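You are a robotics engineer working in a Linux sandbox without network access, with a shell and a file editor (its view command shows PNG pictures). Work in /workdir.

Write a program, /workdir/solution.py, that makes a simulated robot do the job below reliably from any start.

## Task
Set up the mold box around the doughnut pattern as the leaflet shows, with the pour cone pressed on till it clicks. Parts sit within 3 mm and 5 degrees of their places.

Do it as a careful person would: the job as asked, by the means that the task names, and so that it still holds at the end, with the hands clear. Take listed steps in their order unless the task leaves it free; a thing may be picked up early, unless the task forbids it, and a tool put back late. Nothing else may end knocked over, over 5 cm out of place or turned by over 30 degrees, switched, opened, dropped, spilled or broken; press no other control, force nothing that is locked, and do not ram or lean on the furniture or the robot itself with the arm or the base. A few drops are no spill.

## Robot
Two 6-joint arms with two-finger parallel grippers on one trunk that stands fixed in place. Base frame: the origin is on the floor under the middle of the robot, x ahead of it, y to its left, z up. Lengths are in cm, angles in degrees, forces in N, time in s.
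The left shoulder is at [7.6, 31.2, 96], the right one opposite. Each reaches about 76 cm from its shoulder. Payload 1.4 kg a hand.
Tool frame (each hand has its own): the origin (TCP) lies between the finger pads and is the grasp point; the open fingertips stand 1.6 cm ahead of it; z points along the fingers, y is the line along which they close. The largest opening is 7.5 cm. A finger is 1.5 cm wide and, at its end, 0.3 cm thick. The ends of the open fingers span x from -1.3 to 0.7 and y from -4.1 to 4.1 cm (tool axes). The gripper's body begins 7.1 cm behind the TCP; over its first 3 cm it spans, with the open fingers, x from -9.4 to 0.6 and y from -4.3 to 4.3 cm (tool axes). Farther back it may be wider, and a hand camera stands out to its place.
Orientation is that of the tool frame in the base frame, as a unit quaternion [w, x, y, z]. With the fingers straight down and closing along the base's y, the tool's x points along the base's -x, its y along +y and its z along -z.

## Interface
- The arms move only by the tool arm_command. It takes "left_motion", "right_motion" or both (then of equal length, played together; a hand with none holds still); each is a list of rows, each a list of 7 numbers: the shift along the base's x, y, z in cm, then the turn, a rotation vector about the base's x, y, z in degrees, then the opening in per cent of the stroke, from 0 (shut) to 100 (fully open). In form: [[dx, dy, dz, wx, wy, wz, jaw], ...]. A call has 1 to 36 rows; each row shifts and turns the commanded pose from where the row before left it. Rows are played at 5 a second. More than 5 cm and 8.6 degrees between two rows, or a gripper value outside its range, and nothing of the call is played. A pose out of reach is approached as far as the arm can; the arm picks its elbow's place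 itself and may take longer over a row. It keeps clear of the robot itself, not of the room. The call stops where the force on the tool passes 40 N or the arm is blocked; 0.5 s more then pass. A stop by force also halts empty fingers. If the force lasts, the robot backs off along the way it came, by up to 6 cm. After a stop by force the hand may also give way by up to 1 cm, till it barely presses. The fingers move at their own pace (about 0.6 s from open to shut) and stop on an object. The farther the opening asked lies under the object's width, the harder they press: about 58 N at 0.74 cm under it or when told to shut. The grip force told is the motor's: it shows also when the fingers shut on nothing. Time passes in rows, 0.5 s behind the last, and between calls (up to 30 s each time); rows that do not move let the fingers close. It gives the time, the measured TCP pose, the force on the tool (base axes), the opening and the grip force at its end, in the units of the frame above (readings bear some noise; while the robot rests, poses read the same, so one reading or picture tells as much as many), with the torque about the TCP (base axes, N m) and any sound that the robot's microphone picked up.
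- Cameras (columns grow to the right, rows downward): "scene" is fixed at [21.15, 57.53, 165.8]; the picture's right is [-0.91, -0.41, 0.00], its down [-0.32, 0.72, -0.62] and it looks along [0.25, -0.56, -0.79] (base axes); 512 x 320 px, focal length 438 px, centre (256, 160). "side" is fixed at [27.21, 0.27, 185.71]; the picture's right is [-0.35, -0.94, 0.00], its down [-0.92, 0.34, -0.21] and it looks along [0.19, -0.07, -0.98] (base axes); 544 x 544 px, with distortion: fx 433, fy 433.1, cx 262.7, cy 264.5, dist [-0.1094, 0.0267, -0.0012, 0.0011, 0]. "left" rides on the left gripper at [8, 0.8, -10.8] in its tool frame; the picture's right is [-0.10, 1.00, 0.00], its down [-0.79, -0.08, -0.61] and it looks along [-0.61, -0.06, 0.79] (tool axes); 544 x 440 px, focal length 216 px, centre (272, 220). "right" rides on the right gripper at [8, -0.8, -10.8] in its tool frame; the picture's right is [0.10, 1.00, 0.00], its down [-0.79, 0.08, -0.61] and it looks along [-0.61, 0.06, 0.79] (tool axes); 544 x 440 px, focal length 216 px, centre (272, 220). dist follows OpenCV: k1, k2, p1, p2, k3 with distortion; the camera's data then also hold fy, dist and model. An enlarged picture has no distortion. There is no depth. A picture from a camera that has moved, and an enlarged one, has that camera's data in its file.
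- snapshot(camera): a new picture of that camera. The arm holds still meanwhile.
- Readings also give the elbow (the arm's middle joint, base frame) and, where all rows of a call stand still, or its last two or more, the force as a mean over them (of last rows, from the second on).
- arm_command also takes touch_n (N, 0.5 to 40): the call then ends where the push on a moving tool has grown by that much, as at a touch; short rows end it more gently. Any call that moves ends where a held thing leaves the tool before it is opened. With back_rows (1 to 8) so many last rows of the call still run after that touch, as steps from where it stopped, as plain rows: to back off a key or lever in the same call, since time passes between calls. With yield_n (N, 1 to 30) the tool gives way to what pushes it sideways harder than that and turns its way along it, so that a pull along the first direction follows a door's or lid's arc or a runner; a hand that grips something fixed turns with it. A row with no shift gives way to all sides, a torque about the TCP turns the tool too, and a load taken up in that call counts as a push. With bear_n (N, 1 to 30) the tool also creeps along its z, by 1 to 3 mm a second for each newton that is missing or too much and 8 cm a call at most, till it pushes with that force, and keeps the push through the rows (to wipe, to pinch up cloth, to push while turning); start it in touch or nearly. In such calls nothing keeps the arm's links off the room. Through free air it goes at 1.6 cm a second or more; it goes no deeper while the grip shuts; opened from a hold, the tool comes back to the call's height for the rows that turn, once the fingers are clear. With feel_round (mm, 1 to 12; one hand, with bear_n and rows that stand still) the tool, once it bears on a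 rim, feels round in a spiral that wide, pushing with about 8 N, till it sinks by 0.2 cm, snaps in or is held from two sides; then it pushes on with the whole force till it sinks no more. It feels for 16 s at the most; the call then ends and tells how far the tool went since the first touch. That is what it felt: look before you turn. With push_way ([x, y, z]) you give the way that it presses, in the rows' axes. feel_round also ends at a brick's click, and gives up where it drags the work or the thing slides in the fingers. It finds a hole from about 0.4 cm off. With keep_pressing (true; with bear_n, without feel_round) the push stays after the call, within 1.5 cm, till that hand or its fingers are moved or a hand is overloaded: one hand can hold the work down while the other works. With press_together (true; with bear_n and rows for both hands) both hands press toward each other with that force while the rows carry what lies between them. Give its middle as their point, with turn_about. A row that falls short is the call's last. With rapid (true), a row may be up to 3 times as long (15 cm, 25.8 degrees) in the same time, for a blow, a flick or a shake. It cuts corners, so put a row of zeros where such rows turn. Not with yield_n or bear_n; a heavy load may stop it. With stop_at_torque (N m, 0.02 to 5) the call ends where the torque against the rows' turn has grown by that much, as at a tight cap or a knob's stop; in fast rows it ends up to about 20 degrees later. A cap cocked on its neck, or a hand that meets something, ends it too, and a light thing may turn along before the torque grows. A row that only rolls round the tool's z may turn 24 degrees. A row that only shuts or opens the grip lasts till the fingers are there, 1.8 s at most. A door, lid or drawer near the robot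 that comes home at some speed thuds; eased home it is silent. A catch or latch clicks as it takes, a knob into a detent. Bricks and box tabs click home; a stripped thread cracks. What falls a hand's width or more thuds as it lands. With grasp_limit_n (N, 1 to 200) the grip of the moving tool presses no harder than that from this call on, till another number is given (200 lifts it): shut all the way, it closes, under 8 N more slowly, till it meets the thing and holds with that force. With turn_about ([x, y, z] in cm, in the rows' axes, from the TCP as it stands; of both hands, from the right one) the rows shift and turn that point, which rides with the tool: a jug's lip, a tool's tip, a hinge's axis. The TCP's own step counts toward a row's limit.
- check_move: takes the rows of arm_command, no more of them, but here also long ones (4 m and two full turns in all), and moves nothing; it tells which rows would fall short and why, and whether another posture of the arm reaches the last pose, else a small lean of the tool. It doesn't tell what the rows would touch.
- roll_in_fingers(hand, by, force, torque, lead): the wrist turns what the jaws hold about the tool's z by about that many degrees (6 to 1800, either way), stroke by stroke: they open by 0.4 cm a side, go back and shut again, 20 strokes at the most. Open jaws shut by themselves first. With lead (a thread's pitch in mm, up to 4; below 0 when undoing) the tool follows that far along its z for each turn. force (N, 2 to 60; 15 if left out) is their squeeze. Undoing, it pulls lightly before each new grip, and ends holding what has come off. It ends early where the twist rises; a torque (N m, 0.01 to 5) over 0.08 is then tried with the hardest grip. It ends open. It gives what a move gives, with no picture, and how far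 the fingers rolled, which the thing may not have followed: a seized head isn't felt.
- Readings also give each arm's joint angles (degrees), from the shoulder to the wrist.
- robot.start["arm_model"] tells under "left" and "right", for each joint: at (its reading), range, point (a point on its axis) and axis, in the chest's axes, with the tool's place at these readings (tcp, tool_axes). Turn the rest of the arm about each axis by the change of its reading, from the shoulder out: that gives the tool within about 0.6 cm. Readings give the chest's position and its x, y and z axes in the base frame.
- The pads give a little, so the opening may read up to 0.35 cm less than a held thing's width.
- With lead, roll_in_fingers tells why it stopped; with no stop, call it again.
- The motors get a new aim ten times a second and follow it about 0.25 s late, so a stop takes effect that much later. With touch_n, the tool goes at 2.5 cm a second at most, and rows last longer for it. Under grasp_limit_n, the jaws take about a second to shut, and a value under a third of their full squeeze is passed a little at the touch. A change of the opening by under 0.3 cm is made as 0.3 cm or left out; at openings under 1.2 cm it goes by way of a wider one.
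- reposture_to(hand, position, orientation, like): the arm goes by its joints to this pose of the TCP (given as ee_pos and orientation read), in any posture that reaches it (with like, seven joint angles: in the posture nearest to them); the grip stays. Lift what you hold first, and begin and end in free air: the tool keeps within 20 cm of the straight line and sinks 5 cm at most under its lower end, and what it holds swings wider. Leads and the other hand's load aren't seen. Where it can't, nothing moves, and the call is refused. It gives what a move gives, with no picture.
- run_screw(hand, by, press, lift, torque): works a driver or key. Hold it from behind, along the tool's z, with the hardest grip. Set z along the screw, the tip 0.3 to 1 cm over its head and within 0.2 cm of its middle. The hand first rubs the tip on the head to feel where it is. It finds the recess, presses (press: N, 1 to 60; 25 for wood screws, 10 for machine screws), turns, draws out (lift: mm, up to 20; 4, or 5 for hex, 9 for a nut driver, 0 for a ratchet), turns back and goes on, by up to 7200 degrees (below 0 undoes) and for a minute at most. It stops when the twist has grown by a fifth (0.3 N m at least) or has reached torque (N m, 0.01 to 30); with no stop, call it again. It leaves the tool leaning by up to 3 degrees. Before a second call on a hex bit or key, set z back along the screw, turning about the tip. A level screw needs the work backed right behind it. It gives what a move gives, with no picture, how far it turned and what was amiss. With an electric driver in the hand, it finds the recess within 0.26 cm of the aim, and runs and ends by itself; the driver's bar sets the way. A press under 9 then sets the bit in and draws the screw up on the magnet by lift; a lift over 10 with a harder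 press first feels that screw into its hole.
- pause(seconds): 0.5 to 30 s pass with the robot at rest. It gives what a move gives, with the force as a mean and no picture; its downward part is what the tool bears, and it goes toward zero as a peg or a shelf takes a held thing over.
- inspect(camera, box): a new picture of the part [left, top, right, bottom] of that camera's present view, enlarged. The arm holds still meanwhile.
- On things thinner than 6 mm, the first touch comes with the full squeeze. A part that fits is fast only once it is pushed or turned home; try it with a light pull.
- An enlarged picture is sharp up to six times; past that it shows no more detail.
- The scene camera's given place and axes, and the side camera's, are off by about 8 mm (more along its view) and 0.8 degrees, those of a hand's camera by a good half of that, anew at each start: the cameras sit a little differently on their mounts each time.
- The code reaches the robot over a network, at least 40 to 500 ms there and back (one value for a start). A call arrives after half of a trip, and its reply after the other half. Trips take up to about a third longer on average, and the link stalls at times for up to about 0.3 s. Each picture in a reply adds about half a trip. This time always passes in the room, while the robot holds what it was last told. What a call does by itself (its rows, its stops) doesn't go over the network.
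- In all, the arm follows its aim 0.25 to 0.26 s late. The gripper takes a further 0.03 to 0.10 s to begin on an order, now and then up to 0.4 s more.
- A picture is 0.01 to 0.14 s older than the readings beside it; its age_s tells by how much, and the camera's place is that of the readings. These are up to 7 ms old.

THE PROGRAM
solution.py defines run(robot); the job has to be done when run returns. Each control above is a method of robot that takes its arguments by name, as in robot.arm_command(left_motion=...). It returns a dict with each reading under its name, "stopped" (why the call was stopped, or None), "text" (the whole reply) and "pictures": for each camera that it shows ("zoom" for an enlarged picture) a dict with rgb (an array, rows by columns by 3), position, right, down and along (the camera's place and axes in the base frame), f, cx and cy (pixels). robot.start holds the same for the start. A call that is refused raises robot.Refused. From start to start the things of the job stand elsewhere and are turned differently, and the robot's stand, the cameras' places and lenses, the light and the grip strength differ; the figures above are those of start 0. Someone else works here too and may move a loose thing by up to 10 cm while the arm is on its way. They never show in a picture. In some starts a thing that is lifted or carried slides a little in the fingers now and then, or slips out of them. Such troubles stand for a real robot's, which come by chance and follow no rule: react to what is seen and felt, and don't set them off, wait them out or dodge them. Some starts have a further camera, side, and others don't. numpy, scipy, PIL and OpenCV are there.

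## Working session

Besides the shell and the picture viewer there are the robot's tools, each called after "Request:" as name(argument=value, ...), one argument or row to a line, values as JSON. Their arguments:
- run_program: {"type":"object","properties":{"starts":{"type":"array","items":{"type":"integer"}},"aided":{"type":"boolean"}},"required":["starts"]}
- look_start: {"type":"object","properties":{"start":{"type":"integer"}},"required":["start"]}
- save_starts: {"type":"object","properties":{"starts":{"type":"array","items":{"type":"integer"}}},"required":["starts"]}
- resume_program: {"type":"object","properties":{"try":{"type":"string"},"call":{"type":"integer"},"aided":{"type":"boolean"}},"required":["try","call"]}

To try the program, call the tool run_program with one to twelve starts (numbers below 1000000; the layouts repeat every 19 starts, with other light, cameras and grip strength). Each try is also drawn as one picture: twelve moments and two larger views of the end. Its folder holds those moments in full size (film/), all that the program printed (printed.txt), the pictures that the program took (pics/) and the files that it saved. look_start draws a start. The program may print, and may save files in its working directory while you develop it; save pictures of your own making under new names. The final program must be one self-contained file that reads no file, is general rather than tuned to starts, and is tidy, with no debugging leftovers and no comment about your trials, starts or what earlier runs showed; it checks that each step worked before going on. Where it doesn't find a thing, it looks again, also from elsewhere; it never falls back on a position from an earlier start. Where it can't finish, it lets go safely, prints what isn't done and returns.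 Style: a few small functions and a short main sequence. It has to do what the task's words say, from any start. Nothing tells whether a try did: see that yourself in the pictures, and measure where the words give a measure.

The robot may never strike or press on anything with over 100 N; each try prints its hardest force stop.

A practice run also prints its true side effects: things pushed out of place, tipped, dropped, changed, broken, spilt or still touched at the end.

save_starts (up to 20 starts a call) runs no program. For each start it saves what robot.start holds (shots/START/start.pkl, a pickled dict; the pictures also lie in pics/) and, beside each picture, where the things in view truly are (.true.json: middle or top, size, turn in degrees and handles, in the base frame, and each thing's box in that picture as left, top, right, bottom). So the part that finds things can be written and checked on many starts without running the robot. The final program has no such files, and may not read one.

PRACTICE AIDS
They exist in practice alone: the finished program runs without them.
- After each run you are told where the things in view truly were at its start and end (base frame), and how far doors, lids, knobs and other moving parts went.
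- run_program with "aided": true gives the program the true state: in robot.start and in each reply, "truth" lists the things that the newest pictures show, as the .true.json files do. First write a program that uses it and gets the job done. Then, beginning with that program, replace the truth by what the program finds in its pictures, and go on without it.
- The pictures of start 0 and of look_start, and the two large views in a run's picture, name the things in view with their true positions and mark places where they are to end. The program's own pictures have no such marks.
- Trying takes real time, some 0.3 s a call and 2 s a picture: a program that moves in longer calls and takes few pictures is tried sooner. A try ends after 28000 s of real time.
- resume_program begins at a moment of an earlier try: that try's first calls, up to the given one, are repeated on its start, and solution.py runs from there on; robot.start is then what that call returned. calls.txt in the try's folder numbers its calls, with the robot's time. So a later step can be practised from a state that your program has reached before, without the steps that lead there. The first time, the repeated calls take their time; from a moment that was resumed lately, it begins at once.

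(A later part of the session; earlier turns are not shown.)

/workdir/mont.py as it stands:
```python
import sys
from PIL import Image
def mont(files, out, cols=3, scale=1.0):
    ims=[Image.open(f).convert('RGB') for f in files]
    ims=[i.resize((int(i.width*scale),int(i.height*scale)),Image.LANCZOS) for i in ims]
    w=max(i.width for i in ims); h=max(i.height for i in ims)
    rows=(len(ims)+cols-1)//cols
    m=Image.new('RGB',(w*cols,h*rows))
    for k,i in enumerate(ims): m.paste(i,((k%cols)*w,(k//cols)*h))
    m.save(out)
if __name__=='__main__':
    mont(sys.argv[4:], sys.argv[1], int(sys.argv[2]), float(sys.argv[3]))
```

View /workdir/pics/a.png

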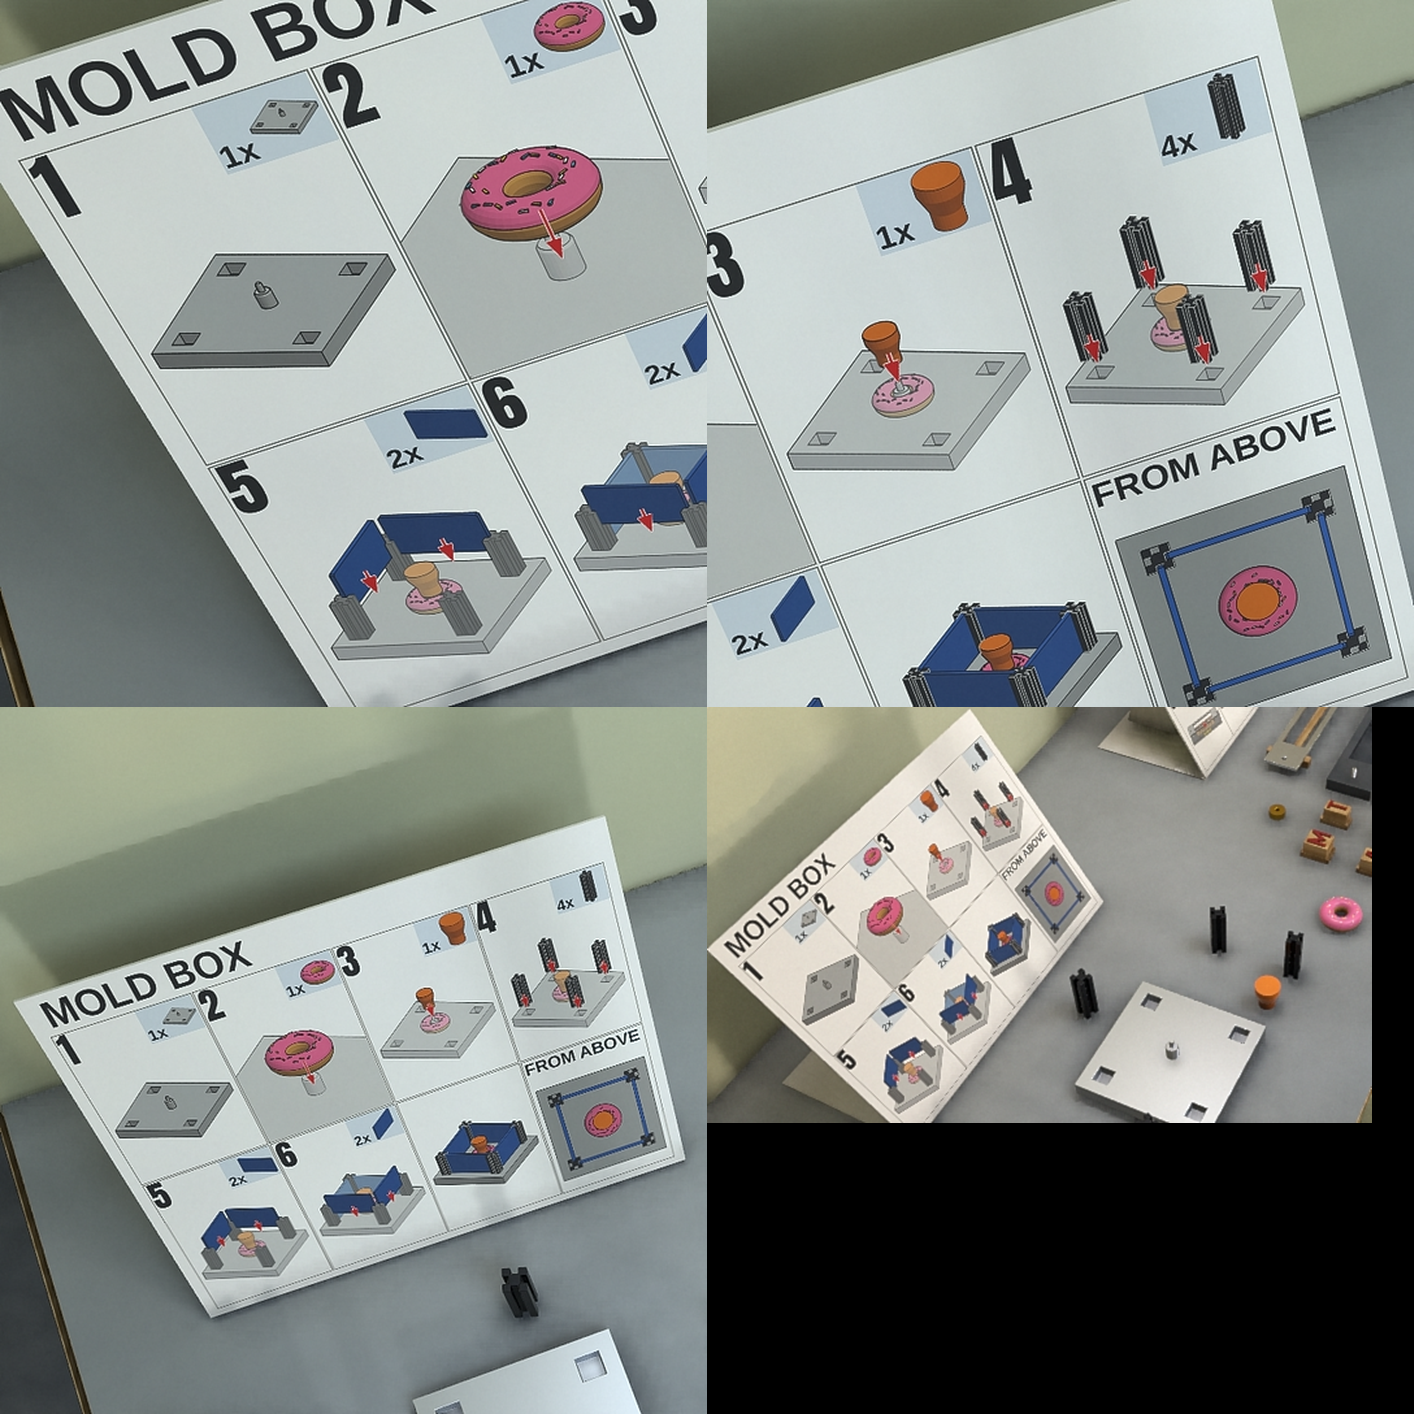

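View /workdir/pics/b.png

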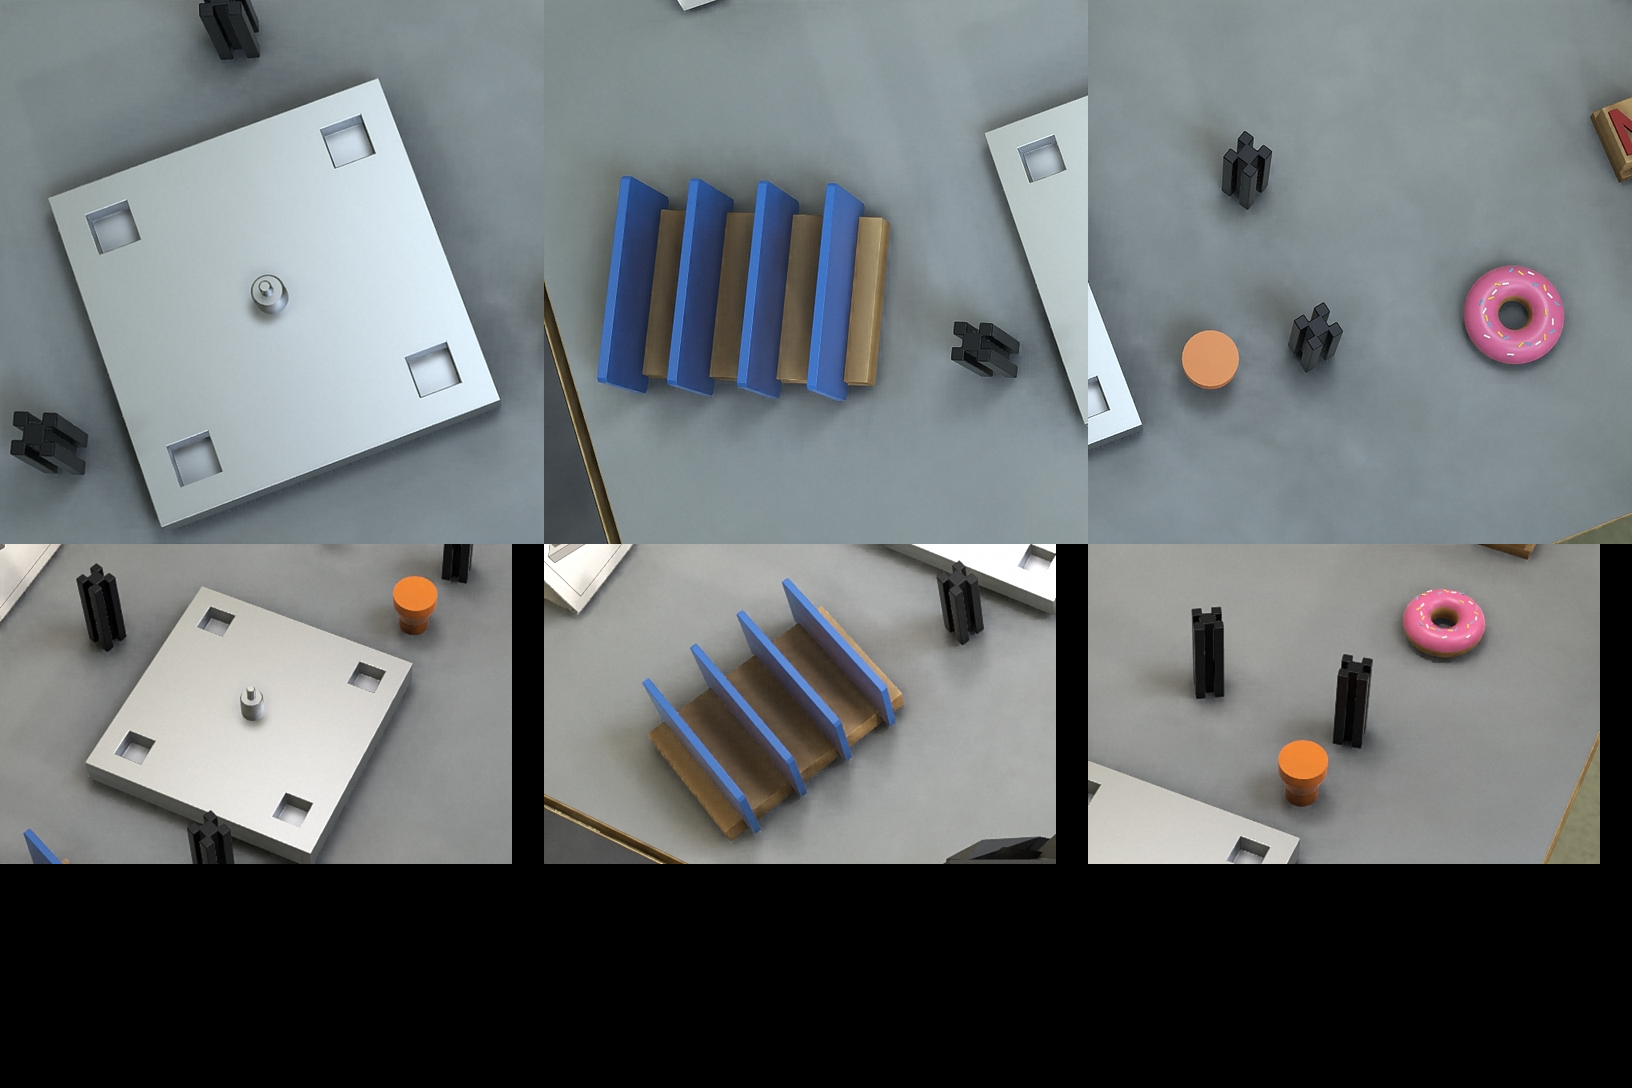

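```bash
cd /workdir; ls shots/5/pics; python3 - <<'EOF'
import pickle, json, glob, os
from mont import mont
for s in range(19):
    d=pickle.load(open(f'shots/{s}/start.pkl','rb'))
    T={}
    for f in glob.glob(f'shots/{s}/pics/*.true.json'):
        for t in json.load(open(f))['things']:
            T[(t['name'],tuple(t['centre']))]=t
    print(s, list(d['pictures']), 'scene',d['pictures']['scene']['position'], d['left_ee_pos'], d['right_ee_pos'], d['chest position'])
    for n in ['doughnut pattern','pour cone','corner post','mold panel']:
        print('   ',n, [(tuple(t['centre']),t['yaw']) for k,t in T.items() if k[0]==n], set(tuple(t['size']) for k,t in T.items() if k[0]==n))
mont([f'shots/{s}/pics/000_scene.png' for s in range(0,9)],'pics/a.png',3,1)
mont([f'shots/{s}/pics/000_scene.png' for s in range(9,19)],'pics/b.png',3,1)
EOF
```

```text
000_left.json
000_left.png
000_left.true.json
000_right.json
000_right.png
000_right.true.json
000_scene.json
000_scene.png
000_scene.true.json
000_side.json
000_side.png
000_side.true.json
0 ['scene', 'right', 'left', 'side'] scene [ 21.15  57.53 165.8 ] [24.99, 47.93, 96.17] [27.12, -44.55, 99.79] [-0.0, 0.0, 96.01]
    doughnut pattern [((42.8, -25.4, 74.9), 26.0)] {(5.6, 5.6, 1.8)}
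    pour cone [((46.2, -7.9, 75.8), 124.0)] {(3.2, 3.2, 3.6)}
    corner post [((49.6, 17.4, 77.5), -23.0), ((66.3, 2.7, 77.5), -17.0), ((55.7, -13.7, 77.5), 31.0), ((45.2, -13.8, 77.5), -169.0)] {(2.0, 2.0, 7.0)}
    mold panel [((59.6, 33.8, 77.3), -23.0), ((58.2, 30.5, 77.3), -23.0), ((56.8, 27.2, 77.3), -23.0), ((55.4, 23.9, 77.3), -23.0)] {(10.9, 0.5, 5.6)}
1 ['scene', 'right', 'left', 'side'] scene [ 32.67 -66.08 151.37] [25.71, 47.05, 96.21] [31.11, -12.09, 96.25] [0.0, -0.02, 96.0]
    doughnut pattern [((40.6, -13.9, 74.9), 172.0)] {(5.6, 5.6, 1.8)}
    pour cone [((38.5, -32.7, 75.8), -54.0)] {(3.2, 3.2, 3.6)}
    corner post [((55.5, -11.6, 77.5), 19.0), ((46.8, 13.9, 77.5), -45.0), ((48.4, -33.2, 77.5), 8.0), ((33.9, -27.9, 77.5), -176.0)] {(2.0, 2.0, 7.0)}
    mold panel [((56.1, 24.6, 77.3), 6.0), ((56.5, 21.0, 77.3), 6.0), ((56.9, 17.5, 77.3), 6.0), ((57.3, 13.9, 77.3), 6.0)] {(10.9, 0.5, 5.6)}
2 ['scene', 'right', 'left', 'side'] scene [ 35.28  66.99 150.43] [30.2, 38.89, 95.93] [34.86, -32.3, 96.23] [-0.01, -0.0, 96.0]
    doughnut pattern [((42.0, -29.6, 74.9), 135.0)] {(5.6, 5.6, 1.8)}
    pour cone [((64.0, -33.5, 75.8), -81.0)] {(3.2, 3.2, 3.6)}
    corner post [((51.9, -33.7, 77.5), 177.0), ((37.6, -38.8, 77.5), -33.0), ((32.7, -15.4, 77.5), 12.0), ((46.7, -41.2, 77.5), -86.0)] {(2.0, 2.0, 7.0)}
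    mold panel [((57.7, 17.6, 77.3), -30.0), ((56.0, 14.5, 77.3), -30.0), ((54.2, 11.4, 77.3), -30.0), ((52.4, 8.2, 77.3), -30.0)] {(10.9, 0.5, 5.6)}
3 ['scene', 'right', 'left', 'side'] scene [ 28.25  57.97 158.24] [28.14, 42.65, 95.79] [32.32, -22.66, 101.18] [-0.01, -0.01, 96.0]
    doughnut pattern [((40.2, -33.2, 74.9), 97.0)] {(5.6, 5.6, 1.8)}
    pour cone [((56.8, -28.2, 75.8), -119.0)] {(3.2, 3.2, 3.6)}
    corner post [((36.5, -12.5, 77.5), 146.0), ((50.8, -23.2, 77.5), 47.0), ((44.3, -13.5, 77.5), 179.0), ((50.4, -31.8, 77.5), -25.0)] {(2.0, 2.0, 7.0)}
    mold panel [((51.7, 27.4, 77.3), 12.0), ((52.4, 23.9, 77.3), 12.0), ((53.2, 20.4, 77.3), 12.0), ((53.9, 16.9, 77.3), 12.0)] {(10.9, 0.5, 5.6)}
4 ['scene', 'right', 'left', 'side'] scene [ 31.96 -59.51 162.87] [29.04, 41.35, 96.02] [30.78, -24.8, 96.23] [0.0, 0.0, 96.0]
    doughnut pattern [((53.5, -26.9, 74.9), -166.0)] {(5.6, 5.6, 1.8)}
    pour cone [((42.5, -23.8, 75.8), 61.0)] {(3.2, 3.2, 3.6)}
    corner post [((34.9, -34.7, 77.5), 20.0), ((60.4, -15.1, 77.5), -76.0), ((28.8, -11.1, 77.5), -155.0), ((49.7, -40.7, 77.5), 60.0)] {(2.0, 2.0, 7.0)}
    mold panel [((56.6, 17.0, 77.3), -15.0), ((55.6, 13.5, 77.3), -15.0), ((54.7, 10.0, 77.3), -15.0), ((53.7, 6.5, 77.3), -15.0)] {(10.9, 0.5, 5.6)}
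5 ['scene', 'right', 'left', 'side'] scene [ 27.04 -58.49 162.15] [25.61, 47.05, 95.92] [26.63, -45.8, 96.15] [-0.0, 0.0, 96.0]
    doughnut pattern [((37.6, -14.9, 74.9), 162.0)] {(5.6, 5.6, 1.8)}
    pour cone [((46.2, -18.6, 75.8), 137.0)] {(3.2, 3.2, 3.6)}
    corner post [((57.3, -29.2, 77.5), -46.0), ((60.7, -3.4, 77.5), 61.0), ((44.5, -26.1, 77.5), -128.0), ((46.2, -12.4, 77.5), -135.0)] {(2.0, 2.0, 7.0)}
    mold panel [((58.9, 26.4, 77.3), -14.0), ((58.0, 22.9, 77.3), -14.0), ((57.1, 19.4, 77.3), -14.0), ((56.3, 15.9, 77.3), -14.0)] {(10.9, 0.5, 5.6)}
6 ['scene', 'right', 'left', 'side'] scene [  3.55  40.43 167.1 ] [27.0, 45.14, 96.17] [25.2, -47.4, 102.49] [0.0, -0.02, 96.0]
    doughnut pattern [((37.0, -8.7, 74.9), 12.0)] {(5.6, 5.6, 1.8)}
    pour cone [((45.3, -12.0, 75.8), 102.0)] {(3.2, 3.2, 3.6)}
    corner post [((70.8, 4.4, 77.5), -114.0), ((60.3, -26.2, 77.5), -176.0), ((46.0, -23.0, 77.5), 17.0), ((52.9, -18.6, 77.5), 67.0)] {(2.0, 2.0, 7.0)}
    mold panel [((46.0, 24.0, 77.3), 33.0), ((47.9, 21.0, 77.3), 33.0), ((49.9, 17.9, 77.3), 33.0), ((51.8, 14.9, 77.3), 33.0)] {(10.9, 0.5, 5.6)}
7 ['scene', 'right', 'left', 'side'] scene [-22.24  67.79 223.83] [31.5, 11.07, 96.23] [25.63, -46.35, 101.65] [-0.0, 0.01, 96.0]
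    doughnut pattern [((28.5, -23.8, 74.9), -69.0)] {(5.6, 5.6, 1.8)}
    pour cone [((53.1, -19.6, 75.8), 56.0)] {(3.2, 3.2, 3.6)}
    corner post [((39.9, -16.7, 77.5), 50.0), ((35.2, -22.4, 77.5), -127.0), ((43.3, -23.1, 77.5), 12.0), ((40.5, -12.4, 77.5), -95.0)] {(2.0, 2.0, 7.0)}
    mold panel [((33.9, 31.0, 77.3), 27.0), ((35.5, 27.8, 77.3), 27.0), ((37.1, 24.6, 77.3), 27.0), ((38.8, 21.4, 77.3), 27.0)] {(10.9, 0.5, 5.6)}
8 ['scene', 'right', 'left', 'side'] scene [ 77.34  71.52 149.76] [26.79, 45.09, 96.06] [34.86, -18.56, 96.24] [-0.0, -0.02, 95.99]
    doughnut pattern [((41.8, -28.7, 74.9), -129.0)] {(5.6, 5.6, 1.8)}
    pour cone [((35.9, -8.5, 75.8), -140.0)] {(3.2, 3.2, 3.6)}
    corner post [((52.7, 21.4, 77.5), -146.0), ((38.7, -14.9, 77.5), 0.0), ((61.1, -10.7, 77.5), 55.0), ((61.0, -22.4, 77.5), -153.0)] {(2.0, 2.0, 7.0)}
    mold panel [((45.0, 29.5, 77.3), -22.0), ((43.6, 26.1, 77.3), -22.0), ((42.3, 22.8, 77.3), -22.0), ((41.0, 19.4, 77.3), -22.0)] {(10.9, 0.5, 5.6)}
9 ['scene', 'right', 'left', 'side'] scene [ 11.64 -57.2  161.77] [33.9, 20.24, 96.21] [26.97, -45.24, 96.18] [0.0, -0.01, 95.99]
    doughnut pattern [((52.0, -8.7, 74.9), 81.0)] {(5.6, 5.6, 1.8)}
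    pour cone [((32.2, -0.8, 75.8), -113.0)] {(3.2, 3.2, 3.6)}
    corner post [((47.0, -22.5, 77.5), -113.0), ((40.0, -13.2, 77.5), -112.0), ((48.7, -15.6, 77.5), 23.0), ((68.2, -15.6, 77.5), 116.0)] {(2.0, 2.0, 7.0)}
    mold panel [((40.9, 30.9, 77.3), 3.0), ((41.1, 27.3, 77.3), 3.0), ((41.3, 23.7, 77.3), 3.0), ((41.5, 20.1, 77.3), 3.0)] {(10.9, 0.5, 5.6)}
10 ['scene', 'right', 'left', 'side'] scene [ 65.45  55.33 156.  ] [30.63, 13.28, 96.22] [25.6, -46.88, 100.03] [-0.01, 0.01, 95.99]
    doughnut pattern [((42.1, -27.4, 74.9), -147.0)] {(5.6, 5.6, 1.8)}
    pour cone [((49.7, -14.3, 75.8), -19.0)] {(3.2, 3.2, 3.6)}
    corner post [((42.8, -16.0, 77.5), -100.0), ((55.2, -25.2, 77.5), 14.0), ((56.0, -14.7, 77.5), 107.0), ((74.8, -15.6, 77.5), -144.0)] {(2.0, 2.0, 7.0)}
    mold panel [((46.8, 33.4, 77.3), -11.0), ((46.1, 29.9, 77.3), -11.0), ((45.3, 26.4, 77.3), -11.0), ((44.6, 22.8, 77.3), -11.0)] {(10.9, 0.5, 5.6)}
11 ['scene', 'right', 'left', 'side'] scene [ 69.87  57.8  151.05] [29.95, 14.98, 99.36] [27.48, -43.74, 95.89] [-0.01, 0.01, 96.02]
    doughnut pattern [((34.0, -11.4, 74.9), 110.0)] {(5.6, 5.6, 1.8)}
    pour cone [((31.1, 13.4, 75.8), 151.0)] {(3.2, 3.2, 3.6)}
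    corner post [((65.9, -22.1, 77.5), -158.0), ((48.3, -15.6, 77.5), -116.0), ((60.8, 18.0, 77.5), 109.0), ((47.4, -20.6, 77.5), -127.0)] {(2.0, 2.0, 7.0)}
    mold panel [((40.7, 38.9, 77.3), -25.0), ((39.2, 35.6, 77.3), -25.0), ((37.6, 32.4, 77.3), -25.0), ((36.1, 29.1, 77.3), -25.0)] {(10.9, 0.5, 5.6)}
12 ['scene', 'right', 'left', 'side'] scene [ 73.58  61.62 154.07] [27.08, 45.15, 98.47] [34.47, -19.4, 96.2] [0.0, 0.01, 96.01]
    doughnut pattern [((57.8, -14.4, 74.9), 176.0)] {(5.6, 5.6, 1.8)}
    pour cone [((31.0, -6.0, 75.8), -99.0)] {(3.2, 3.2, 3.6)}
    corner post [((41.5, -18.9, 77.5), -42.0), ((47.7, -17.8, 77.5), -126.0), ((54.2, -24.2, 77.5), -134.0), ((33.5, -18.8, 77.5), 49.0)] {(2.0, 2.0, 7.0)}
    mold panel [((57.3, 23.7, 77.3), -27.0), ((55.7, 20.5, 77.3), -27.0), ((54.0, 17.3, 77.3), -27.0), ((52.4, 14.0, 77.3), -27.0)] {(10.9, 0.5, 5.6)}
13 ['scene', 'right', 'left', 'side'] scene [ 52.76 -65.54 164.91] [31.32, 11.65, 98.68] [25.93, -46.41, 99.56] [-0.0, -0.0, 96.01]
    doughnut pattern [((40.9, -23.2, 74.9), 51.0)] {(5.6, 5.6, 1.8)}
    pour cone [((48.8, -7.8, 75.8), 178.0)] {(3.2, 3.2, 3.6)}
    corner post [((62.0, -11.6, 77.5), -48.0), ((55.6, -20.9, 77.5), 44.0), ((56.2, -25.3, 77.5), -24.0), ((57.3, -12.3, 77.5), 96.0)] {(2.0, 2.0, 7.0)}
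    mold panel [((38.3, 31.2, 77.3), 16.0), ((39.3, 27.7, 77.3), 16.0), ((40.2, 24.3, 77.3), 16.0), ((41.2, 20.8, 77.3), 16.0)] {(10.9, 0.5, 5.6)}
14 ['scene', 'right', 'left', 'side'] scene [ 75.47  69.73 149.96] [24.7, 47.25, 101.93] [26.91, -44.49, 96.16] [0.02, 0.02, 95.99]
    doughnut pattern [((37.0, 2.7, 74.9), 134.0)] {(5.6, 5.6, 1.8)}
    pour cone [((56.3, -26.6, 75.8), -72.0)] {(3.2, 3.2, 3.6)}
    corner post [((41.1, -31.6, 77.5), -153.0), ((57.7, -8.8, 77.5), -18.0), ((49.1, -9.8, 77.5), -89.0), ((50.8, -23.8, 77.5), -128.0)] {(2.0, 2.0, 7.0)}
    mold panel [((45.2, 29.6, 77.3), -6.0), ((44.9, 26.1, 77.3), -6.0), ((44.5, 22.5, 77.3), -6.0), ((44.2, 18.9, 77.3), -6.0)] {(10.9, 0.5, 5.6)}
15 ['scene', 'right', 'left', 'side'] scene [ 49.86  84.87 143.91] [24.17, 48.74, 96.21] [27.83, -43.86, 96.12] [-0.01, 0.01, 96.0]
    doughnut pattern [((55.5, -23.9, 74.9), 28.0)] {(5.6, 5.6, 1.8)}
    pour cone [((68.8, -12.4, 75.8), -64.0)] {(3.2, 3.2, 3.6)}
    corner post [((67.5, 9.5, 77.5), 147.0), ((48.3, -11.1, 77.5), 7.0), ((34.7, -10.6, 77.5), 40.0), ((47.8, -4.2, 77.5), 97.0)] {(2.0, 2.0, 7.0)}
    mold panel [((55.2, 38.3, 77.3), -36.0), ((53.1, 35.4, 77.3), -36.0), ((51.0, 32.5, 77.3), -36.0), ((48.9, 29.6, 77.3), -36.0)] {(10.9, 0.5, 5.6)}
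16 ['scene', 'right', 'left', 'side'] scene [ 65.76 -42.35 158.25] [25.7, 46.73, 96.18] [31.73, -10.93, 96.22] [0.01, -0.0, 95.99]
    doughnut pattern [((37.1, 16.8, 74.9), 125.0)] {(5.6, 5.6, 1.8)}
    pour cone [((40.2, -22.6, 75.8), -91.0)] {(3.2, 3.2, 3.6)}
    corner post [((54.3, -29.4, 77.5), 135.0), ((55.1, -19.3, 77.5), -149.0), ((40.0, -13.2, 77.5), -172.0), ((42.3, -27.7, 77.5), -50.0)] {(2.0, 2.0, 7.0)}
    mold panel [((55.8, 25.9, 77.3), 11.0), ((56.5, 22.3, 77.3), 11.0), ((57.2, 18.8, 77.3), 11.0), ((57.9, 15.3, 77.3), 11.0)] {(10.9, 0.5, 5.6)}
17 ['scene', 'right', 'left', 'side'] scene [ 38.61  67.83 163.51] [24.18, 48.29, 101.31] [27.75, -43.94, 96.08] [-0.0, 0.01, 95.99]
    doughnut pattern [((50.3, -15.2, 74.9), -172.0)] {(5.6, 5.6, 1.8)}
    pour cone [((58.2, -15.4, 75.8), -82.0)] {(3.2, 3.2, 3.6)}
    corner post [((66.6, 2.5, 77.5), 157.0), ((63.0, 17.6, 77.5), 38.0), ((43.2, -15.4, 77.5), -112.0), ((40.1, -21.3, 77.5), 128.0)] {(2.0, 2.0, 7.0)}
    mold panel [((49.1, 30.6, 77.3), 29.0), ((50.9, 27.4, 77.3), 29.0), ((52.6, 24.3, 77.3), 29.0), ((54.4, 21.1, 77.3), 29.0)] {(10.9, 0.5, 5.6)}
18 ['scene', 'right', 'left', 'side'] scene [ 29.22 -80.29 151.78] [29.55, 40.43, 98.58] [21.24, -51.03, 96.17] [-0.02, -0.0, 95.99]
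    doughnut pattern [((52.0, -24.3, 74.9), -37.0)] {(5.6, 5.6, 1.8)}
    pour cone [((51.9, -37.8, 75.8), -100.0)] {(3.2, 3.2, 3.6)}
    corner post [((40.4, -13.7, 77.5), -158.0), ((42.2, -36.2, 77.5), 147.0), ((64.0, 4.5, 77.5), -20.0), ((65.2, -37.3, 77.5), -82.0)] {(2.0, 2.0, 7.0)}
    mold panel [((54.1, 16.9, 77.3), 6.0), ((54.5, 13.3, 77.3), 6.0), ((54.9, 9.7, 77.3), 6.0), ((55.3, 6.1, 77.3), 6.0)] {(10.9, 0.5, 5.6)}
```

View /workdir/pics/a.png

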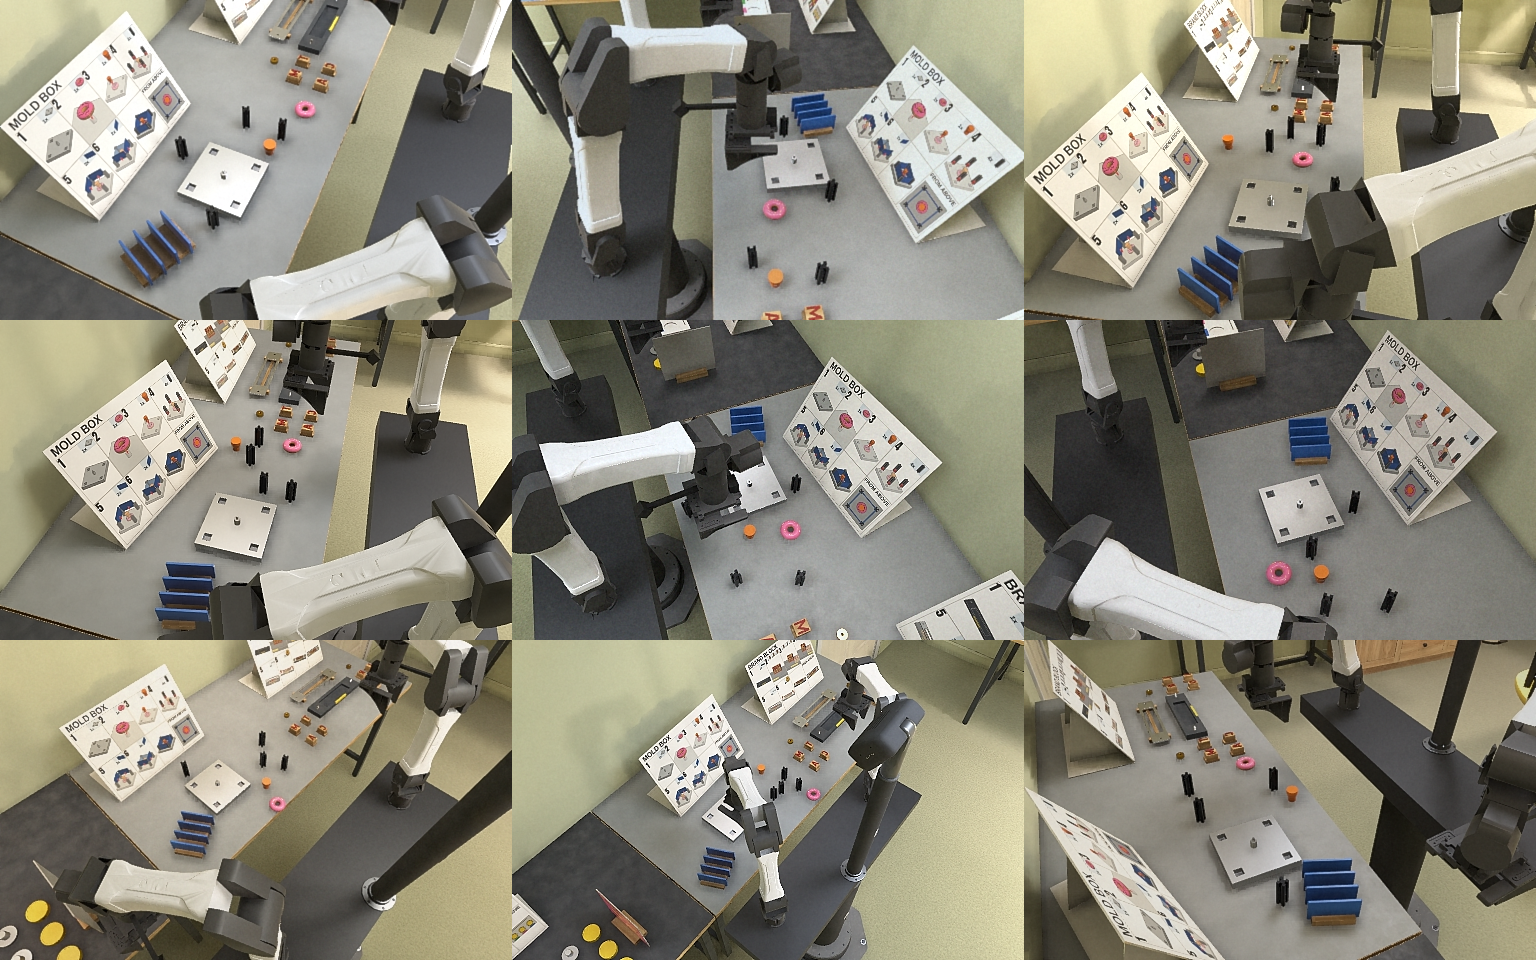

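View /workdir/pics/b.png

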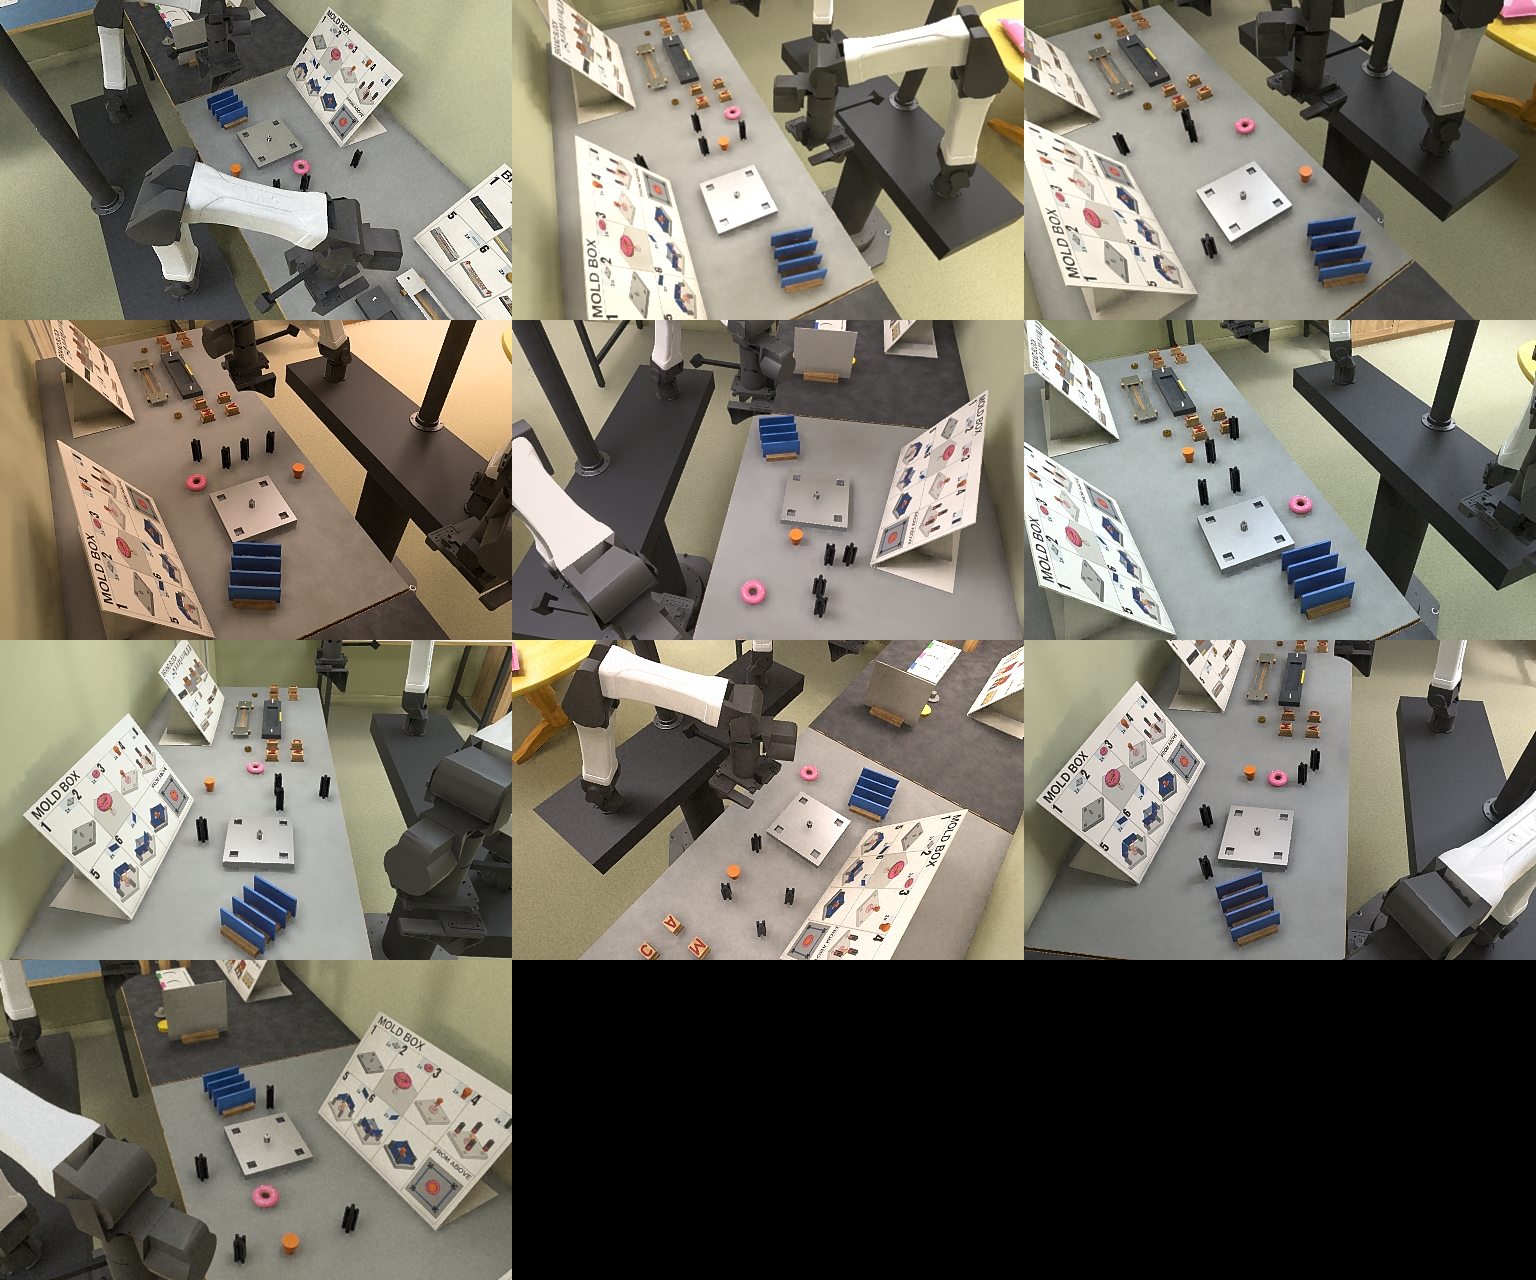

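```bash
mkdir -p /workdir/dev; cd /workdir/dev; cat > base.py <<'EOF'
import numpy as np, cv2, json, pickle, glob
from PIL import Image
def load(path):
    p=json.load(open(path.replace('.png','.json')))
    for k in ('position','right','down','along'): p[k]=np.array(p[k],float)
    p['rgb']=np.array(Image.open(path).convert('RGB'))
    return p
def proj(p,X):
    X=np.asarray(X,float)-p['position']
    x=X@p['right']/(X@p['along']); y=X@p['down']/(X@p['along'])
    if p.get('dist') is not None:
        k1,k2,p1,p2,k3=p['dist']; r2=x*x+y*y; g=1+k1*r2+k2*r2*r2+k3*r2**3
        x,y=x*g+2*p1*x*y+p2*(r2+2*x*x), y*g+p1*(r2+2*y*y)+2*p2*x*y
    return np.stack([p['cx']+p['f']*x,p['cy']+p.get('fy',p['f'])*y],-1)
def topdown(p,z,x0=20,x1=85,y0=-50,y1=50,res=0.2):
    xs=np.arange(x1,x0,-res); ys=np.arange(y1,y0,-res)
    X,Y=np.meshgrid(xs,ys,indexing='ij')
    uv=proj(p,np.stack([X,Y,np.full_like(X,z)],-1)).astype(np.float32)-0.5
    return cv2.remap(p['rgb'],uv[...,0],uv[...,1],cv2.INTER_CUBIC)
EOF
python3 - <<'EOF'
from base import *
ims=[]
for s in range(19):
    p=load(f'../shots/{s}/pics/000_side.png')
    im=topdown(p,75.8,20,90,-50,50,0.25).copy()
    for x in range(30,90,10): cv2.line(im,(0,int((90-x)*4)),(8,int((90-x)*4)),(255,0,0),1)
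    cv2.putText(im,str(s),(10,20),0,0.6,(255,0,0),2)
    ims.append(im)
ims.append(np.zeros_like(ims[0]))
Image.fromarray(np.vstack([np.hstack(ims[i:i+4]) for i in range(0,20,4)])).save('../pics/a.png')
EOF
```

```text
(no output)
```

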